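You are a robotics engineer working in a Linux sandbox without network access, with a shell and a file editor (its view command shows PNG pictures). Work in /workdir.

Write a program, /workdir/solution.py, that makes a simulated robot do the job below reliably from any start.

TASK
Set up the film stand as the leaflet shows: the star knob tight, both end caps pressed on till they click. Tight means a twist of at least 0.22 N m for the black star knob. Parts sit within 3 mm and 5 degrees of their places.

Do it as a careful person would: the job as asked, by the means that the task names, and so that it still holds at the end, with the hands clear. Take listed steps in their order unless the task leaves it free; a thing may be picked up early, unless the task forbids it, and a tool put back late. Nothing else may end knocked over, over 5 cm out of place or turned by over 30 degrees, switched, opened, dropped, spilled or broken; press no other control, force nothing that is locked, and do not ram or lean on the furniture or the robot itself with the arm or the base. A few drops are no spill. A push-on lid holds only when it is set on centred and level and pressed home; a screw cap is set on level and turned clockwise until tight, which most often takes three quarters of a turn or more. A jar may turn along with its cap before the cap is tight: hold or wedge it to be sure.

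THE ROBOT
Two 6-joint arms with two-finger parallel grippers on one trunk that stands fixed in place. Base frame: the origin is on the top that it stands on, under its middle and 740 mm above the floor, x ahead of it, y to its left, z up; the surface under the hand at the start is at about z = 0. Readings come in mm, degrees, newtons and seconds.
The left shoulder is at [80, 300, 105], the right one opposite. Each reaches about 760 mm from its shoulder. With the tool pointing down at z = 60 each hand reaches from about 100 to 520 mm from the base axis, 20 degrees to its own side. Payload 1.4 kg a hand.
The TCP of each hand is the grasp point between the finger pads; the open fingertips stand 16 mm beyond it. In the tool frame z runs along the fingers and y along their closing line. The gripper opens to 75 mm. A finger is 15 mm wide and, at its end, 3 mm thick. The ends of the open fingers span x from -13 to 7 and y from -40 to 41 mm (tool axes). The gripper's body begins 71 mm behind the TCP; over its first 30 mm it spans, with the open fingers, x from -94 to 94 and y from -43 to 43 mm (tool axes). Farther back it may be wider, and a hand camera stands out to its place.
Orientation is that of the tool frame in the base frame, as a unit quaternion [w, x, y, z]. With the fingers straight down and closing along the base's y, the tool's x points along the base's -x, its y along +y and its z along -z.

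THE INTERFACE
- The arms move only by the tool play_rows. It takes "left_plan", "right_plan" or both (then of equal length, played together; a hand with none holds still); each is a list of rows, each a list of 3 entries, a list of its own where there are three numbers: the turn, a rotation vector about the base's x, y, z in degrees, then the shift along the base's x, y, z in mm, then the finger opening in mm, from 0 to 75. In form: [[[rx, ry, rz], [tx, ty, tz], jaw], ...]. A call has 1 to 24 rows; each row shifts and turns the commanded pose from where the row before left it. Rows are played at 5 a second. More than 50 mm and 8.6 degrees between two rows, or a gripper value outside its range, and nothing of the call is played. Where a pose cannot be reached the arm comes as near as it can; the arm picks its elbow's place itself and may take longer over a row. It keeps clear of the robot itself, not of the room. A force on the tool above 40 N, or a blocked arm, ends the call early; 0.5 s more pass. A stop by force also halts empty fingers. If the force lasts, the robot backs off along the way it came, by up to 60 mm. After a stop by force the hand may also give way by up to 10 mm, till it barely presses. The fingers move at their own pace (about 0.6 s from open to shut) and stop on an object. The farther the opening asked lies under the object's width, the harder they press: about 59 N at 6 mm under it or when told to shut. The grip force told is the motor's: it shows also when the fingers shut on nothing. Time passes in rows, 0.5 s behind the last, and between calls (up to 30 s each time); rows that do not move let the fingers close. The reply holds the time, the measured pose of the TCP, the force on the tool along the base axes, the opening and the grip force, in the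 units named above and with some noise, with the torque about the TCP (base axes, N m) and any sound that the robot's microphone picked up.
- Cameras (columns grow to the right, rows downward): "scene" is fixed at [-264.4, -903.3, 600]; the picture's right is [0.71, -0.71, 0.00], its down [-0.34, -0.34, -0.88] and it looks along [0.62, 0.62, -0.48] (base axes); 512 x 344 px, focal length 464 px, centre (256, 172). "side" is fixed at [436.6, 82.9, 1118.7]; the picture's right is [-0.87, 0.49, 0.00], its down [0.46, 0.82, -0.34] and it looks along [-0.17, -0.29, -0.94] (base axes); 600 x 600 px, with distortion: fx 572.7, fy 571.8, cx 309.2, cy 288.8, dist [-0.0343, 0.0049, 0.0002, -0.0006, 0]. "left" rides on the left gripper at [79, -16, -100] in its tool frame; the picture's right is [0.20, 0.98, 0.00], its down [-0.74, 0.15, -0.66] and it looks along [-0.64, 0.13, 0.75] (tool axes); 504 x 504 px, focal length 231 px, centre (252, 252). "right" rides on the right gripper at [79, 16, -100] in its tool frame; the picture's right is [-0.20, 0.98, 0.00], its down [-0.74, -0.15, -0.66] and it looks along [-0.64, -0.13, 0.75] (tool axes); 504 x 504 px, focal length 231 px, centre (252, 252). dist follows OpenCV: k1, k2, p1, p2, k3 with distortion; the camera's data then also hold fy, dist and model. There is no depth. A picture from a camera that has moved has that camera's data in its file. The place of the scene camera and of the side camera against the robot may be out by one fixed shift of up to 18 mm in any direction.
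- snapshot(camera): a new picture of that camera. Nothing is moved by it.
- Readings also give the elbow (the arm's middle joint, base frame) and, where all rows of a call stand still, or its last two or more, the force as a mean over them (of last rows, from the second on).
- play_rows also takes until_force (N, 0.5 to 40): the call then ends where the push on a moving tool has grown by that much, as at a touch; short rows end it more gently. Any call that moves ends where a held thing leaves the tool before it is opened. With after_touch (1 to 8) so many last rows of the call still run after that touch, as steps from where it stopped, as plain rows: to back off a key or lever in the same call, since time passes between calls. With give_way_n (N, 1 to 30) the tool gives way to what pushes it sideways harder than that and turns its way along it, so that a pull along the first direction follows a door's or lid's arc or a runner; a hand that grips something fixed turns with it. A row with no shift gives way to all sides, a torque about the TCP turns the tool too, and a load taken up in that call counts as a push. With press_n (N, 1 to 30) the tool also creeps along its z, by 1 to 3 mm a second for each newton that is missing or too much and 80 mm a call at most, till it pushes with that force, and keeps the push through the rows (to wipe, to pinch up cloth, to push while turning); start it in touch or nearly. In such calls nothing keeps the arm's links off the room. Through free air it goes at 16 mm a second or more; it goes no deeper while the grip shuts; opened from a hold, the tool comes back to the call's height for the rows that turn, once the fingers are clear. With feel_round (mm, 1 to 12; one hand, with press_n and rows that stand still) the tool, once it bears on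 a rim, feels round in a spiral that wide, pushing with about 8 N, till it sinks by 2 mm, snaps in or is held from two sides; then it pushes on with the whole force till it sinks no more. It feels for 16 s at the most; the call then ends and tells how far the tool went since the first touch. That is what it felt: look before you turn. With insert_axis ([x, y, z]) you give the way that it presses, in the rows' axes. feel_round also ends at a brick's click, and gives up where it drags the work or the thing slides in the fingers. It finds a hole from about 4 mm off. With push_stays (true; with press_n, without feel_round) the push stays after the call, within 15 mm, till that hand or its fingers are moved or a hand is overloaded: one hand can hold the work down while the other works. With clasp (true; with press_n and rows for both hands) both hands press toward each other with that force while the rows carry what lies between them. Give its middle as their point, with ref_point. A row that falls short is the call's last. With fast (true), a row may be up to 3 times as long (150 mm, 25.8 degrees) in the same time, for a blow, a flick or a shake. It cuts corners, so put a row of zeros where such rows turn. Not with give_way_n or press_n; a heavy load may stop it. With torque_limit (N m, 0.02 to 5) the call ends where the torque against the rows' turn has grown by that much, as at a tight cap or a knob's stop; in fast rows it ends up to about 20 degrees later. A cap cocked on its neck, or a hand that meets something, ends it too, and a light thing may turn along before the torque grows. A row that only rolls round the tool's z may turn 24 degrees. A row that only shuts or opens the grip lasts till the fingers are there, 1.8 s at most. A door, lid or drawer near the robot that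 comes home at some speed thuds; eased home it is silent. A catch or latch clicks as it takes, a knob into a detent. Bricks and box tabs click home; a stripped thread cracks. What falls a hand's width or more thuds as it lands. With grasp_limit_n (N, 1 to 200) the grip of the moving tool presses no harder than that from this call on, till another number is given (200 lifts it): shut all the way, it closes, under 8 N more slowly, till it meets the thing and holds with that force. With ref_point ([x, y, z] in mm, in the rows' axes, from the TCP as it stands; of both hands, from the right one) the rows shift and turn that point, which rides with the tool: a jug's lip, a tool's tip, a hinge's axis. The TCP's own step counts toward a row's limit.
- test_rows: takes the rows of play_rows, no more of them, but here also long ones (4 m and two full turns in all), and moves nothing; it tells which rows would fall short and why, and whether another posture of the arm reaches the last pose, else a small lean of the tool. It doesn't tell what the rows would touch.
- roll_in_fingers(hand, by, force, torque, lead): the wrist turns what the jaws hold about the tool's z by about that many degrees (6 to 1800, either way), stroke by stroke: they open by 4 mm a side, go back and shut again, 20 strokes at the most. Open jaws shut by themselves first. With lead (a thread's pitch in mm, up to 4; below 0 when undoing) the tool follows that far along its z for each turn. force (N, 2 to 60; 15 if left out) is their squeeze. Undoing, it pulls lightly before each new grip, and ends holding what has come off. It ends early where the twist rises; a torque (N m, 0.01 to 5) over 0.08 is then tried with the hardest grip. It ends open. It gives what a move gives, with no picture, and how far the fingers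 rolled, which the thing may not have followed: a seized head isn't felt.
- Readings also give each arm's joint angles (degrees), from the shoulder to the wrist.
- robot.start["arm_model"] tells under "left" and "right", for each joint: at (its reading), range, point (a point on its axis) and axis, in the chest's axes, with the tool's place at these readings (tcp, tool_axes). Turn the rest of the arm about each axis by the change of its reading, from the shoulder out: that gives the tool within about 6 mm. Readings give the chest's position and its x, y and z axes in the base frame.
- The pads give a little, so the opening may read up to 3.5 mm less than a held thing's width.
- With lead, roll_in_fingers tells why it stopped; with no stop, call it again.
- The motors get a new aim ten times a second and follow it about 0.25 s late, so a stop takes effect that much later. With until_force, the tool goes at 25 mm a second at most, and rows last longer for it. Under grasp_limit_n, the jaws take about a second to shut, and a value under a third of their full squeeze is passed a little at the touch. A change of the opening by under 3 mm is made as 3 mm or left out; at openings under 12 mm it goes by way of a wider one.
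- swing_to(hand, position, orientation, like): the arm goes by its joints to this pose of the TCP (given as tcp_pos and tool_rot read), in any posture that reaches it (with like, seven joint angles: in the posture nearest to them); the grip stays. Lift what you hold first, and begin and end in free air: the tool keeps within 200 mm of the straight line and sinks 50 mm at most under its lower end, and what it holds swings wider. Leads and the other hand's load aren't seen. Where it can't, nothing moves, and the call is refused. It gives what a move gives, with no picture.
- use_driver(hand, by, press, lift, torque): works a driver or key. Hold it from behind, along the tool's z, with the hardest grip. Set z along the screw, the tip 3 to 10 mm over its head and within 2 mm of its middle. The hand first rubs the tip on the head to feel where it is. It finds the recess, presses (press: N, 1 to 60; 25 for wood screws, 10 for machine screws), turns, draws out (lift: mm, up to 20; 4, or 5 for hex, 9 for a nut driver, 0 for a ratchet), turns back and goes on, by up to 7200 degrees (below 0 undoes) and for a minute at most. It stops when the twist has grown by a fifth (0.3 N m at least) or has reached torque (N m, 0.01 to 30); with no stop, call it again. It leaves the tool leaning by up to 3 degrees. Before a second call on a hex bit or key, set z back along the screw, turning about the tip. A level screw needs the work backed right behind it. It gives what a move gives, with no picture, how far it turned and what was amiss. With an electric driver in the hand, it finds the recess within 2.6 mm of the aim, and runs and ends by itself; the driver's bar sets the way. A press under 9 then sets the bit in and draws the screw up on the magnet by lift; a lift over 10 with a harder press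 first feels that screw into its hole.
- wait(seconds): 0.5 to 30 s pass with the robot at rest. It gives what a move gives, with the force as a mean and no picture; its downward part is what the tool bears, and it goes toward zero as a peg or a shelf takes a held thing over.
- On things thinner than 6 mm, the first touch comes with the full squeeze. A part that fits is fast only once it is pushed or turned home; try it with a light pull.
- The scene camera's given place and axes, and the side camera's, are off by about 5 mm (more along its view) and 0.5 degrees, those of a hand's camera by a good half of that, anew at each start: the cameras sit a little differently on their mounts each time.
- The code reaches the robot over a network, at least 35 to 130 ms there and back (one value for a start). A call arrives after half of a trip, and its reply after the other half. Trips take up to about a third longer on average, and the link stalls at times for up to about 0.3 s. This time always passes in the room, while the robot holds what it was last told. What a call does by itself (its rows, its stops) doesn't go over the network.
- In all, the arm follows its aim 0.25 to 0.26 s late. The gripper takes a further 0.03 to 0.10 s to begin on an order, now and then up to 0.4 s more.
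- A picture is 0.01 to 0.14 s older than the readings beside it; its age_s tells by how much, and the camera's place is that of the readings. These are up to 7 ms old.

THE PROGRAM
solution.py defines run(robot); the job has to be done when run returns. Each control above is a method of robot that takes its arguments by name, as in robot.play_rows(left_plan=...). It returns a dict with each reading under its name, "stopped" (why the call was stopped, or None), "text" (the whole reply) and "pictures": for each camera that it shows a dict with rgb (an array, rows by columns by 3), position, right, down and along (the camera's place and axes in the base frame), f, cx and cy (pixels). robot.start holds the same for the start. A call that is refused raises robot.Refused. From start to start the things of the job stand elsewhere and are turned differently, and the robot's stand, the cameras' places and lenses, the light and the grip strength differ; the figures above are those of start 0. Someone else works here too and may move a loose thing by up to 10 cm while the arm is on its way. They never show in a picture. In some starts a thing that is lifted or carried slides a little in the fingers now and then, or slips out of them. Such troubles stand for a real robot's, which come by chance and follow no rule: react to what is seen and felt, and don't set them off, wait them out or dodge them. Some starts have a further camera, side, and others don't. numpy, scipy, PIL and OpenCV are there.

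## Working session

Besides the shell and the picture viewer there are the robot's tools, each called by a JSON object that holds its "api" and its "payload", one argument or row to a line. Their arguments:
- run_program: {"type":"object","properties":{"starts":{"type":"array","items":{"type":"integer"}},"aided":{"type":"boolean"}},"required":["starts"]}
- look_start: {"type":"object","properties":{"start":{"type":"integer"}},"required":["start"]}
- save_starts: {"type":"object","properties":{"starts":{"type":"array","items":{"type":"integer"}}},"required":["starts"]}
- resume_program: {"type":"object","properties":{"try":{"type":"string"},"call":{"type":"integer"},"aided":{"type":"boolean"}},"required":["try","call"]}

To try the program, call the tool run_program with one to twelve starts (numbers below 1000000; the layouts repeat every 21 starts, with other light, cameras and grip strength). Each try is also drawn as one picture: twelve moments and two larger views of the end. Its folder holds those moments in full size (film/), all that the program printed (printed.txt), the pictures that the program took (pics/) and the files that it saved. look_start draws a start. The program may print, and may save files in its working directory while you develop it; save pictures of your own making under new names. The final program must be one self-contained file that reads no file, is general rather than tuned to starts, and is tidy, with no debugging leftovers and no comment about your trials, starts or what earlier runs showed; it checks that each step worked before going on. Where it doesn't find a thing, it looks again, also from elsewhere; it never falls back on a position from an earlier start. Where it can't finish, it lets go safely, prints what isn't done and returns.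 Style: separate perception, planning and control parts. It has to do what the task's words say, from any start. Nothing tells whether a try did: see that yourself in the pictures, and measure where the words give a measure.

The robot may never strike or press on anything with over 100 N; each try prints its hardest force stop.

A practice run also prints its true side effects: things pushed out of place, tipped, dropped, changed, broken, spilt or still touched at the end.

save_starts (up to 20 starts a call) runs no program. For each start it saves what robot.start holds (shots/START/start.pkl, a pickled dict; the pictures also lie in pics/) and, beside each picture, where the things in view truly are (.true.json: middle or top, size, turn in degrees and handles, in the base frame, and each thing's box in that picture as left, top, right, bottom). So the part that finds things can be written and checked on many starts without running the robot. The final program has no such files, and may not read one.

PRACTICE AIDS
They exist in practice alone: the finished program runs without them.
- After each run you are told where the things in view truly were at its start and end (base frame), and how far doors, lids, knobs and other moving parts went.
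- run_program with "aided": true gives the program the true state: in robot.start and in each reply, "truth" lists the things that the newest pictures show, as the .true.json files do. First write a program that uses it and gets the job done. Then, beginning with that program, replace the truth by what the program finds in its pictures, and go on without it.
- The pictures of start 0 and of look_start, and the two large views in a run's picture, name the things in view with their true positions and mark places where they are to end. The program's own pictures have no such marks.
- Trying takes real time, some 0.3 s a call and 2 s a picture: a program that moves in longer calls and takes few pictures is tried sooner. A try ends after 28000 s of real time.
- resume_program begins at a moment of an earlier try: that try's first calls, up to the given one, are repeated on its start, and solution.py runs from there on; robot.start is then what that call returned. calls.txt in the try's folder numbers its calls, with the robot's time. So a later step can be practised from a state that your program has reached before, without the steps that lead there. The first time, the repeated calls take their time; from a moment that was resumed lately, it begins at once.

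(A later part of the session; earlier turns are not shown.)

View /workdir/view/a.png

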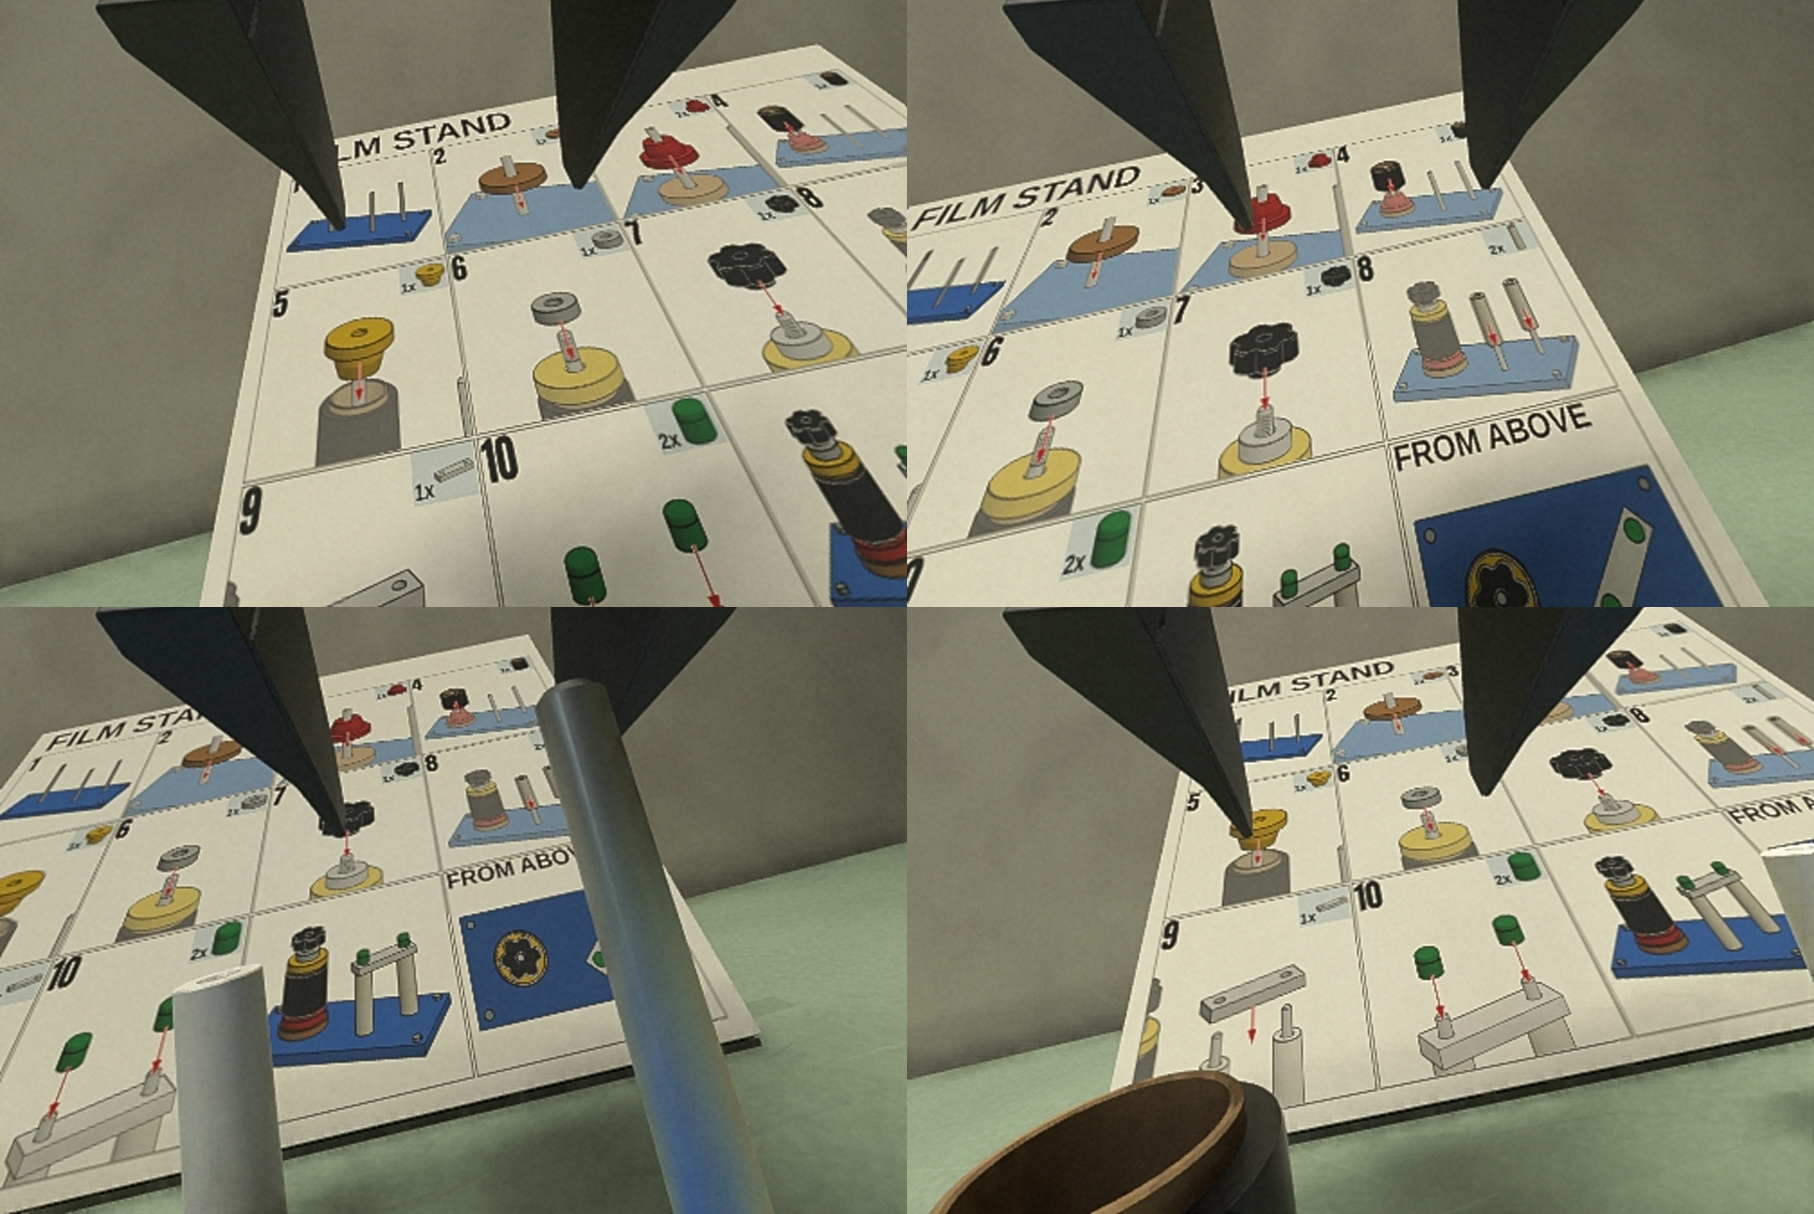

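View /workdir/view/b.png

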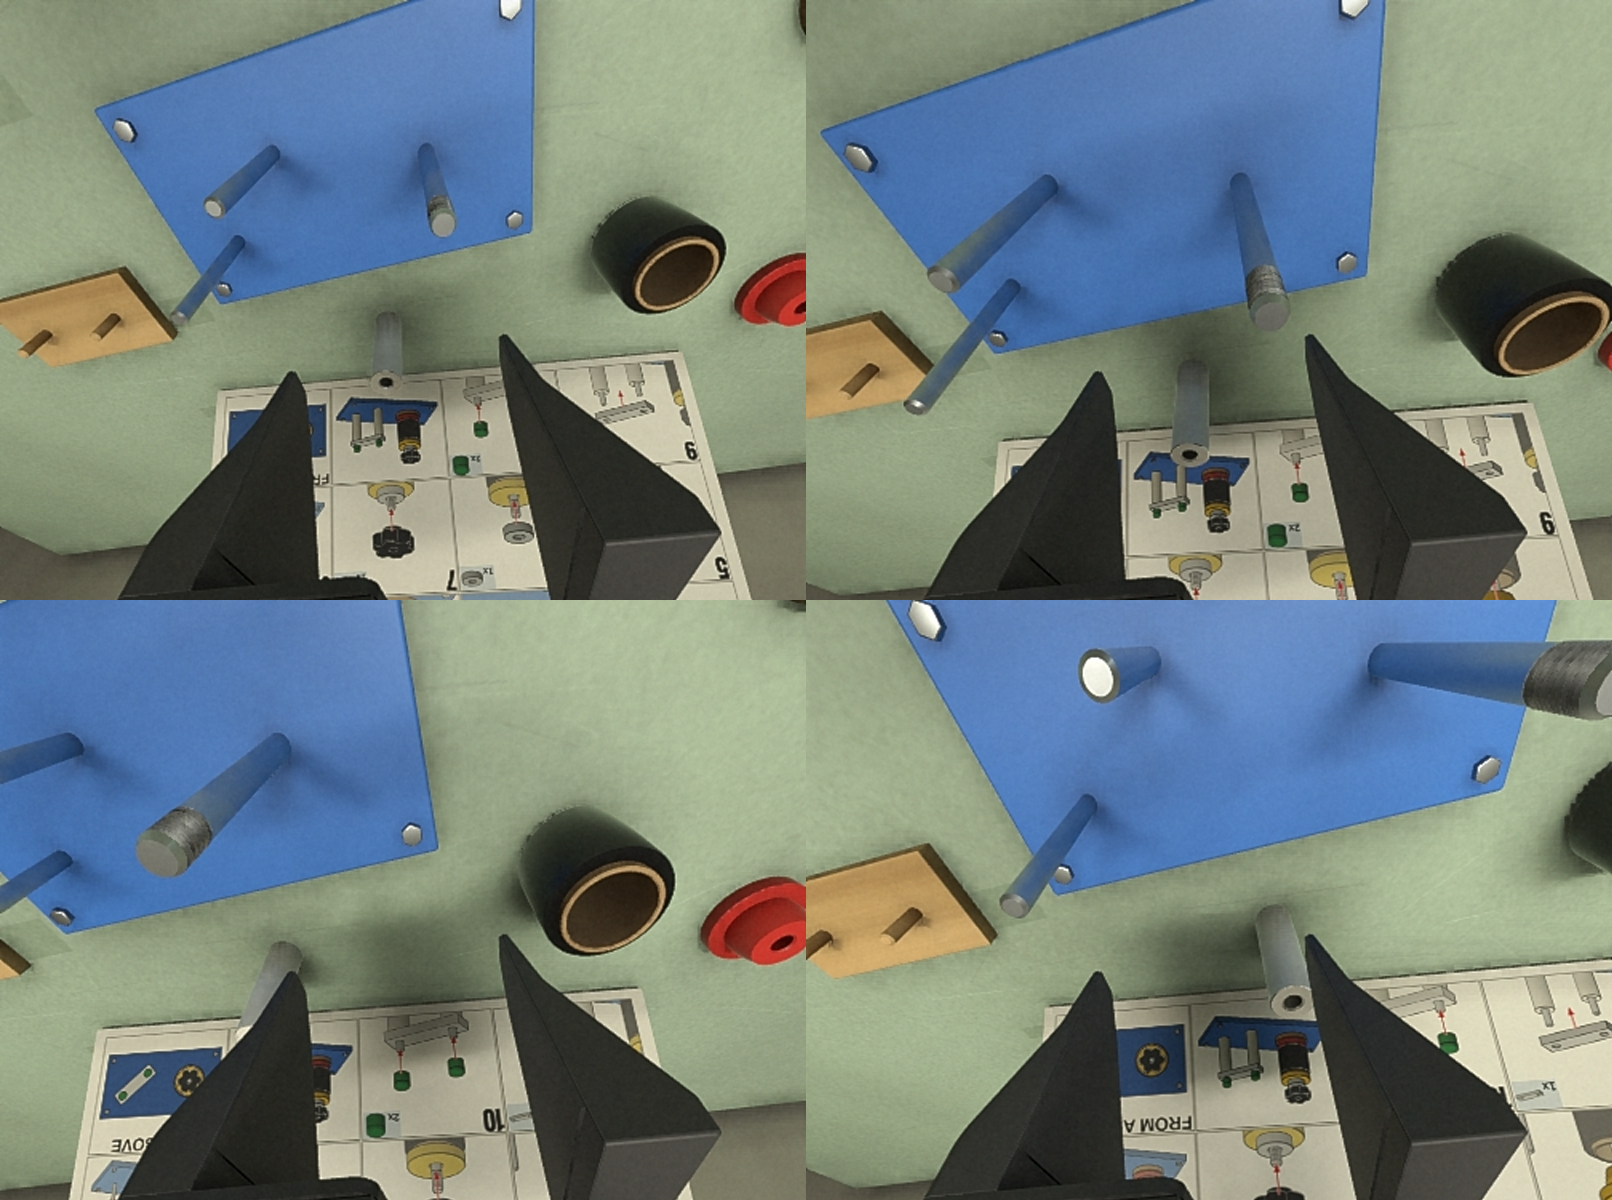

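```bash
cd /workdir; cat > kin.py <<'E'
import numpy as np
from scipy.spatial.transform import Rotation as Rot
def q2R(q): return Rot.from_quat([q[1],q[2],q[3],q[0]]).as_matrix()
def rv(v): return Rot.from_rotvec(np.radians(v)).as_matrix()
def rvec(R): return np.degrees(Rot.from_matrix(R).as_rotvec())
def Rx(a):
    c,s=np.cos(np.radians(a)),np.sin(np.radians(a)); return np.array([[1,0,0],[0,c,-s],[0,s,c]])
def Ry(a):
    c,s=np.cos(np.radians(a)),np.sin(np.radians(a)); return np.array([[c,0,s],[0,1,0],[-s,0,c]])
def Rz(a):
    c,s=np.cos(np.radians(a)),np.sin(np.radians(a)); return np.array([[c,-s,0],[s,c,0],[0,0,1]])
DOWN=np.diag([-1.,1,-1])
SIDE={'left':1,'right':-1}
L1=264.;L2=np.array([245.,0,60]);L3=74.;TIP=np.array([44.,0,166.4])
# q: yaw(+z), shoulder, elbow, pitch, wristyaw(+x at tool down), roll(+z at tool down)
def fromread(h,a):
    s=SIDE[h]; return np.array([-s*a[0],a[1],a[3],a[4],s*(a[5]-90),s*a[6]])
def lims(h):
    lo=np.array([-148,-88,2,-88,-88,-118.]);hi=np.array([173,118,175,88,88,118.])
    if h=='left': lo[0],hi[0]=-173,148
    return lo,hi
def fk(h,q,full=False):
    R1=Rz(q[0]); b=np.array([60.,300*SIDE[h],105]); sh=b+R1@[20,0,0]
    el=sh+R1@Ry(q[1])@[0,0,L1]; wr=el+R1@Ry(q[1]+q[2]-90)@L2
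    R4=R1@Ry(q[1]+q[2]+q[3]-180); w=wr+R4@[0,0,-L3]
    R5=R4@Rx(q[4]); R=R5@Rz(q[5])@DOWN; p=w+R@TIP
    if full: return p,R,[b,sh,el,wr,w,w],[np.array([0,0,1.]),R1[:,1],R1[:,1],R1[:,1],R4[:,0],R5[:,2]]
    return p,R
def ik(h,p,R,margin=1.0):
    w=p-R@TIP-[60,300*SIDE[h],105]; q0=np.degrees(np.arctan2(w[1],w[0]))
    M=Rz(-q0)@R@DOWN
    q4=np.degrees(np.arcsin(np.clip(-M[1,2],-1,1))); pit=np.degrees(np.arctan2(M[0,2],M[2,2])); q5=np.degrees(np.arctan2(M[1,0],M[1,1]))
    v=Rz(-q0)@w+Ry(pit)@[0,0,L3]-[20,0,0]; d=np.hypot(v[0],v[2]); l2=np.linalg.norm(L2)
    c=(d*d-L1*L1-l2*l2)/(2*L1*l2)
    if abs(c)>0.995: return None
    e=np.arccos(c); q1=np.degrees(np.arctan2(v[0],v[2])-np.arctan2(l2*np.sin(e),L1+l2*np.cos(e)))
    q2=np.degrees(e+np.arctan2(60,245)); q=np.array([q0,q1,q2,pit+180-q1-q2,q4,q5])
    lo,hi=lims(h)
    return q if np.all(q>lo+margin) and np.all(q<hi-margin) else None
def tool(yaw,tilt): return Rz(yaw)@Ry(-tilt)@DOWN
E
python3 - <<'E'
from kin import *
import pickle
for i in range(0,21,2):
    s=pickle.load(open(f'shots/{i}/start.pkl','rb'))
    for h in SIDE:
        q=fromread(h,s['arm_model'][h]['at']); p,R=fk(h,q); m=s['arm_model'][h]
        c=s['pictures'][h]; C=np.array([c['right'],c['down'],c['along']]).T
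        print(i,h,(p-m['tcp']-[0,0,105]).round(1),(p-s[h+'_tcp_pos']).round(1),rvec(R@np.array(m['tool_axes'])).round(2),np.abs(ik(h,p,R,-2)-q).max().round(3),(R.T@(c['position']-p)).round(1),rvec(R.T@C).round(2))
for r in pickle.load(open('runs/004_start0/log.pkl','rb')):
    r=r[1]
    if 'time_s' in r:
        q=fromread('right',r['right_joint angles']); p,R=fk('right',q); print(q,(p-r['right_tcp_pos']).round(1),rvec(R@q2R(r['right_tool_rot']).T).round(2))
for t in range(-50,60,10):
    best=(0,0)
    for yaw in range(0,181,5):
        for r in range(760,300,-4):
            if ik('right',np.array([60.+r,-300,15]),tool(yaw,t)) is not None:
                best=max(best,(r,yaw));break
    print(t,best)
E
```

```text
0 left [ 0.   0.  -0.2] [ 0.   0.  -0.1] [ 0.01  0.01 -0.  ] 0.0 [ 78.9 -14.6 -99.3] [-34.34 -28.12  74.67]
0 right [-0.  -0.  -0.2] [-0.1 -0.  -0.3] [-0.    0.01 -0.  ] 0.0 [ 78.9  16.9 -99.3] [-29.51 -36.4   96.82]
2 left [ 0.  -0.  -0.1] [-0.3  0.1 -0. ] [ 0.   -0.01 -0.  ] 0.0 [ 79.7 -17.4 -99.4] [-34.42 -28.01  74.63]
2 right [-0.  -0.  -0.1] [ 0.2  0.1 -0. ] [-0.  0.  0.] 0.0 [ 78.5  16.  -99.4] [-29.6  -36.29  96.79]
4 left [-0.   0.  -0.2] [-0.  -0.1 -0.2] [-0. -0. -0.] 0.0 [ 77.6 -15.7 -99.4] [-34.29 -27.92  74.78]
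4 right [-0.   0.  -0.1] [-0.  -0.1  0. ] [ 0.   -0.01 -0.  ] 0.0 [ 78.5  16.6 -99.7] [-29.42 -36.21  96.9 ]
6 left [-0.  -0.  -0.1] [-0.  -0.1 -0.1] [-0.  0. -0.] 0.0 [ 79.5 -17.6 -99.4] [-34.42 -27.93  74.69]
6 right [ 0.   0.  -0.1] [ 0.1  0.1 -0.1] [0.   0.   0.01] 0.0 [ 78.5  15.9 -99.6] [-29.57 -36.18  96.82]
8 left [-0.  -0.  -0.1] [-0.  -0.   0.1] [-0. -0.  0.] 0.0 [ 77.3 -17.4 -99.2] [-34.36 -28.    74.63]
8 right [-0.  -0.  -0.1] [ 0.1 -0.  -0. ] [ 0.  0. -0.] 0.0 [ 78.9  16.4 -99.3] [-29.57 -36.26  96.74]
10 left [ 0.   0.1 -0.1] [-0.1  0.2 -0. ] [0. 0. 0.] 0.0 [ 77.7 -15.5 -99.5] [-34.23 -27.98  74.66]
10 right [ 0.1  0.  -0.1] [ 0.1 -0.1 -0.3] [-0.   -0.01  0.  ] 0.0 [ 78.7  16.6 -99.6] [-29.38 -36.28  96.8 ]
12 left [ 0.  -0.  -0.1] [-0.1 -0.1 -0. ] [-0. -0.  0.] 0.0 [ 79.7 -15.5 -99.4] [-34.36 -27.92  74.64]
12 right [-0.1  0.  -0.1] [-0.1 -0.1 -0. ] [ 0.01 -0.    0.  ] 0.0 [ 79.   16.3 -99.5] [-29.5  -36.21  96.75]
14 left [-0.1  0.  -0.1] [-0.1  0.  -0.1] [0.   0.01 0.  ] 0.0 [ 77.7 -16.9 -99.5] [-34.43 -27.99  74.73]
14 right [-0.   0.  -0.2] [-0.  -0.2 -0.3] [ 0.  0. -0.] 0.0 [ 78.3  16.3 -99.6] [-29.6  -36.27  96.85]
16 left [ 0.   0.  -0.1] [ 0.1  0.  -0.1] [0. 0. 0.] 0.0 [ 77.9 -15.3 -99.7] [-34.25 -28.    74.77]
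16 right [-0.  -0.  -0.1] [ 0.1 -0.1 -0. ] [-0.    0.   -0.01] 0.0 [ 78.7  16.5 -99.7] [-29.42 -36.31  96.85]
18 left [ 0.  -0.  -0.2] [ 0.  -0.  -0.1] [-0.    0.01 -0.  ] 0.0 [ 78.6 -18.  -99.1] [-34.47 -27.98  74.65]
18 right [ 0.  -0.  -0.2] [ 0.1 -0.  -0.3] [ 0. -0.  0.] 0.0 [ 78.6  16.  -99.4] [-29.6  -36.24  96.8 ]
20 left [ 0.  -0.  -0.2] [ 0.  -0.  -0.1] [ 0.  0. -0.] 0.0 [ 78.7 -17.3 -99.6] [-34.3  -28.04  74.66]
20 right [-0.   0.  -0.1] [-0.  -0.1 -0. ] [-0.   -0.   -0.01] 0.0 [ 78.5  15.9 -99.7] [-29.45 -36.33  96.8 ]
[ 0.2 24.9 72.8 82.1  0.3 -0.4] [ 0.  -0.1 -0.6] [-0.04  0.03  0.03]
[ 0.2 25.3 66.4 87.9  0.3 -0.4] [-0.  -0.  -0.2] [-0.04  0.06  0.03]
[ 27.6   6.9 103.5   7.2 -24.5 -12.3] [ 0.1 -0.1 -0.6] [-0.01  0.03  0.04]
[ -5.4  -6.3 117.3   4.1   4.7   2.2] [-0.   0.5 -0.7] [-0.03  0.1   0.04]
[ -6.2  -8.8 135.9 -11.6   5.4   2.5] [ 0.1  0.  -0.5] [-0.06  0.06 -0.06]
[ 30.    5.1 121.3  -8.5 -26.7 -13.3] [-0.1 -0.  -0.4] [-0.08  0.06 -0.02]
[ 11.6  25.4  62.2  87.5  -1.4 -11.7] [-0.2 -0.  -0.3] [0.07 0.19 0.07]
[ 11.6  23.3  79.   73.1  -1.4 -11.7] [ 0.1 -0.2 -0.2] [ 0.02  0.03 -0.04]
[ 18.9  34.3  62.4  78.4  -1.5 -18.5] [-0.1  0.1 -0.6] [ 0.04  0.04 -0.01]
[ 2.4 28.6 71.4 75.4 -0.7 -2.6] [-0.3 -0.1 -0.4] [0.07 0.07 0.  ]
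-50 (616, 120)
-40 (600, 120)
-30 (588, 120)
-20 (572, 120)
-10 (552, 120)
0 (528, 120)
10 (508, 95)
20 (552, 15)
30 (596, 10)
40 (640, 5)
50 (680, 5)
```

```bash
cd /workdir; cat > platepos.py <<'E'
import pickle,json,numpy as np,cv2
def back(c,uv,z):
    K=np.array([[c['f'],0,c['cx']],[0,c.get('fy',c['f']),c['cy']],[0,0,1]])
    n=cv2.undistortPoints(np.array(uv,float).reshape(-1,1,2),K,np.array(c.get('dist',np.zeros(5)),float)).reshape(-1,2)
    d=n[:,:1]*c['right']+n[:,1:]*c['down']+c['along']
    return c['position']+d*((z-c['position'][2])/d[:,2:])
for i in range(40):
    s=pickle.load(open(f'shots/{i}/start.pkl','rb')); c=s['pictures']['side']
    im=c['rgb'].astype(float); m=((im[...,2]>1.6*im[...,0])&(im[...,2]>1.2*im[...,1])&(im[...,2]>55)).astype(np.uint8)
    T=json.load(open(f'shots/{i}/pics/000_side.true.json'))['things']
    off=[]
    for t in T:
        if 'box' in t and t['name'] not in('leaflet','roller holder'):
            b=t['box']; off.append(np.array(t['centre'])-back(c,[[(b[0]+b[2])/2-.5,(b[1]+b[3])/2-.5]],t['centre'][2])[0])
    off=np.median(off,0)
    n,l,st,ce=cv2.connectedComponentsWithStats(m); P=back(c,ce,12); ok=(np.hypot(P[:,0]-380,P[:,1])<350); ok[0]=False
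    k=np.argmax(st[:,4]*ok)
    y,x=np.nonzero(l==k); P=back(c,np.c_[x,y],12)+off
    r=cv2.minAreaRect(P[:,:2].astype(np.float32))
    print(i,np.round(r[0]),np.round(r[1]),round(r[2]),off.round(0), end=' | ' if i%2==0 else '\n')
E
python3 platepos.py
```

```text
0 [ 369. -253.] [226. 117.] 90 [-6. -6.  0.] | 1 [360. 124.] [226. 119.] 45 [2. 0. 0.]
2 [361. 124.] [223. 121.] 45 [8. 4. 0.] | 3 [ 371. -132.] [117. 225.] 45 [5. 6. 0.]
4 [327.  87.] [229. 119.] 45 [ 0. -4.  0.] | 5 [335. 168.] [146. 119.] 45 [ 9. -9.  0.]
6 [ 368. -217.] [122. 150.] 0 [ 8. -0.  0.] | 7 [364. 195.] [228. 119.] 45 [-1. -2.  0.]
8 [291. 125.] [226. 119.] 45 [4. 6. 0.] | 9 [327. 159.] [227. 120.] 45 [0. 4. 0.]
10 [ 358. -189.] [117. 186.] 45 [-5.  2.  0.] | 11 [370. 230.] [120. 200.] 0 [-2.  3.  0.]
12 [364. 121.] [226. 118.] 45 [ 5. -5.  0.] | 13 [368. 244.] [120. 226.] 0 [-1. -2.  0.]
14 [ 368. -254.] [120. 228.] 0 [ 6. -0.  0.] | 15 [365. 123.] [228. 120.] 45 [5. 7. 0.]
16 [363. 124.] [226. 119.] 45 [-3.  2.  0.] | 17 [ 373. -201.] [116. 225.] 45 [-4.  7.  0.]
18 [369. 179.] [ 99. 120.] 90 [9. 0. 0.] | 19 [401. 158.] [227. 118.] 45 [-2.  1.  0.]
20 [ 368. -254.] [120. 229.] 0 [-5. -4.  0.] | 21 [ 366. -215.] [147. 121.] 90 [3. 8. 0.]
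22 [362. 125.] [227. 121.] 44 [ -6. -12.   0.] | 23 [365. 124.] [224. 115.] 45 [-3.  4.  0.]
24 [ 370. -132.] [119. 227.] 45 [-0. -1.  0.] | 25 [329.  88.] [223. 115.] 45 [2. 3. 0.]
26 [364. 194.] [228. 120.] 45 [0. 3. 0.] | 27 [ 370. -217.] [120. 147.] 0 [ 1. -7.  0.]
28 [361. 195.] [226. 119.] 45 [-3. -9.  0.] | 29 [294. 124.] [226. 119.] 45 [-10.   4.   0.]
30 [327. 158.] [226. 118.] 45 [2. 7. 0.] | 31 [ 355. -189.] [118. 180.] 45 [-8. -4.  0.]
32 [370. 227.] [119. 193.] 0 [2. 0. 0.] | 33 [342. 105.] [170. 121.] 45 [-6. -1.  0.]
34 [368. 244.] [119. 226.] 0 [ 1. -6.  0.] | 35 [ 368. -255.] [229. 121.] 90 [-4.  1.  0.]
36 [365. 122.] [226. 118.] 45 [6. 0. 0.] | 37 [362. 124.] [227. 119.] 45 [ 2. -1.  0.]
38 [ 369. -202.] [119. 228.] 46 [-7. -0.  0.] | 39 [368. 298.] [119. 120.] 90 [  5. -14.   0.]
```

```bash
cd /workdir; cat > xlib.py <<'E'
import numpy as np, pickle
from kin import *
CAMP={'left':np.array([78.7,-16.4,-99.5]),'right':np.array([78.7,16.4,-99.5])}
CAMR={'left':rv([-34.35,-27.99,74.68]),'right':rv([-29.5,-36.27,96.8])}
class X:
    def __init__(s,robot):
        s.r=robot; s.last=robot.start; s.log=[('start',robot.start,None)]
        s.cmd={h:[np.array(robot.start[h+'_tcp_pos'],float),q2R(robot.start[h+'_tool_rot'])] for h in SIDE}
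        s.jaw={h:75. for h in SIDE}; s.verbose=True
    def pos(s,h): return np.array(s.last[h+'_tcp_pos'],float)
    def rot(s,h): return q2R(s.last[h+'_tool_rot'])
    def q(s,h): return fromread(h,s.last[h+'_joint angles'])
    def rec(s,tag,r):
        s.log.append((tag,r,{h:[a.copy() for a in s.cmd[h]] for h in SIDE})); 
        if 'left_tcp_pos' in r: s.last=r
        return r
    def path(s,h,poses,rest=0,**kw):
        rows=[];p0,R0=s.cmd[h]
        for p,R in poses:
            rows.append([list(rvec(R@R0.T)),list(p-p0),s.jaw[h]]); p0,R0=p,R
        rows+=[[[0,0,0],[0,0,0],s.jaw[h]]]*rest
        s.cmd[h]=[p0,R0]
        for i in range(0,len(rows),24):
            r=s.rec('move',s.r.play_rows(**{h+'_plan':rows[i:i+24]},**kw))
            if r['stopped']: print('STOP',r['stopped']); break
        odd=[l for l in r['text'].split('\n') if not l.startswith(('time_s','left_','right_','chest')) and 'joints allow' not in l]
        if s.verbose or odd: print('move',h,p0.round(1),'err',(s.pos(h)-p0).round(1),rvec(s.rot(h)@R0.T).round(1),'F',r[h+'_ft_force'],'M',r[h+'_moment'],'w',r[h+'_gripper_width'],r[h+'_gripper_force'],'t',r['time_s'],odd)
        return r
    def move(s,h,p,R=None,jaw=None,step=30,rest=0,**kw):
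        p0,R0=s.cmd[h]; R=R0 if R is None else R; p=np.array(p,float)
        if jaw is not None: s.jaw[h]=jaw
        v=rvec(R@R0.T); n=int(max(1,np.ceil(np.linalg.norm(p-p0)/step),np.ceil(np.linalg.norm(v)/7)))
        return s.path(h,[(p0+(p-p0)*k/n,rv(v*k/n)@R0) for k in range(1,n+1)],rest,**kw)
    def jmove(s,h,q,rest=0,**kw):
        q0=ik(h,*s.cmd[h],margin=-5); n=1
        while True:
            P=[fk(h,q0+(q-q0)*k/n) for k in range(n+1)]
            if all(np.linalg.norm(a[0]-b[0])<40 and np.linalg.norm(rvec(a[1]@b[1].T))<8 for a,b in zip(P,P[1:])): break
            n+=1
        return s.path(h,P[1:],rest,**kw)
    def snap(s,c):
        return s.rec('snap_'+c,s.r.snapshot(camera=c))
    def save(s,n): pickle.dump(s.log,open(n,'wb'))
E
cat > solution.py <<'E'
import sys; sys.path.insert(0,'/workdir')
from xlib import *
import time
def low(h,q):
    p,R=fk(h,q); P=np.array([[0,0,20],[0,90,-60],[0,-90,-60],[100,0,-100],[-90,0,-70],[-100,0,-200]])@R.T+p
    return P[:,2].min(),P[:,0].max()
def run(robot):
    x=X(robot); h='left' if robot.start['left_tcp_pos'][1]>500 else 'right'; sg=SIDE[h]
    c=np.array([368,250.*sg,12]); C=np.array([c+[a,b,0] for a in(-60,60) for b in(-114,114)])
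    rng=np.random.default_rng(1); Q=[]
    while len(Q)<45:
        q=rng.uniform([-70,-60,20,0,-40,-100],[70,60,130,84,40,100]); p,R=fk(h,q); z,xm=low(h,q)
        if z<170 or xm>520 or np.hypot(p[0],p[1])<200 or np.hypot(p[0]-60,p[1]-300*sg)<180: continue
        cp=p+R@CAMP[h]; u=(C-cp)@(R@CAMR[h]); uv=u[:,:2]/u[:,2:]*230.7+252
        if u[:,2].min()<50 or uv.min()<15 or uv[:,0].max()>490 or (uv[:,1]>200+np.maximum(0,np.abs(uv[:,0]-252)-80)*0.7).any() or np.linalg.norm(cp-c)>420: continue
        Q.append(q)
    x.move(h,x.pos(h)+[0,0,40],Rz(sg*68)@Ry(-15)@Rz(-sg*68)@x.rot(h))
    x.move(h,x.pos(h)+[0,0,50])
    while Q:
        q0=x.q(h); k=np.argmin([np.abs(q-q0).sum()+(1e4 if min(low(h,q0+(q-q0)*t)[0] for t in np.linspace(.1,1,10))<160 else 0) for q in Q]); q=Q.pop(k)
        x.jmove(h,q,rest=2); print('   dq',(x.q(h)-q).round(1)); x.snap(h)
    p=np.array([380,250.*sg,200]); R=tool(0,25)
    x.jmove(h,ik(h,p,R),rest=2); x.snap(h)
    for ax in range(3):
        for d in [1,1,1,1,1,-1,-1,-1,-1,-1,-1]:
            p=p+np.eye(3)[ax]*d; x.move(h,p,rest=1)
        x.snap(h)
    for j in (75,50,25,10,0):
        x.move(h,p,jaw=j,rest=3); x.snap(h)
    x.save('log.pkl')
E
```

```text
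(no output)
```

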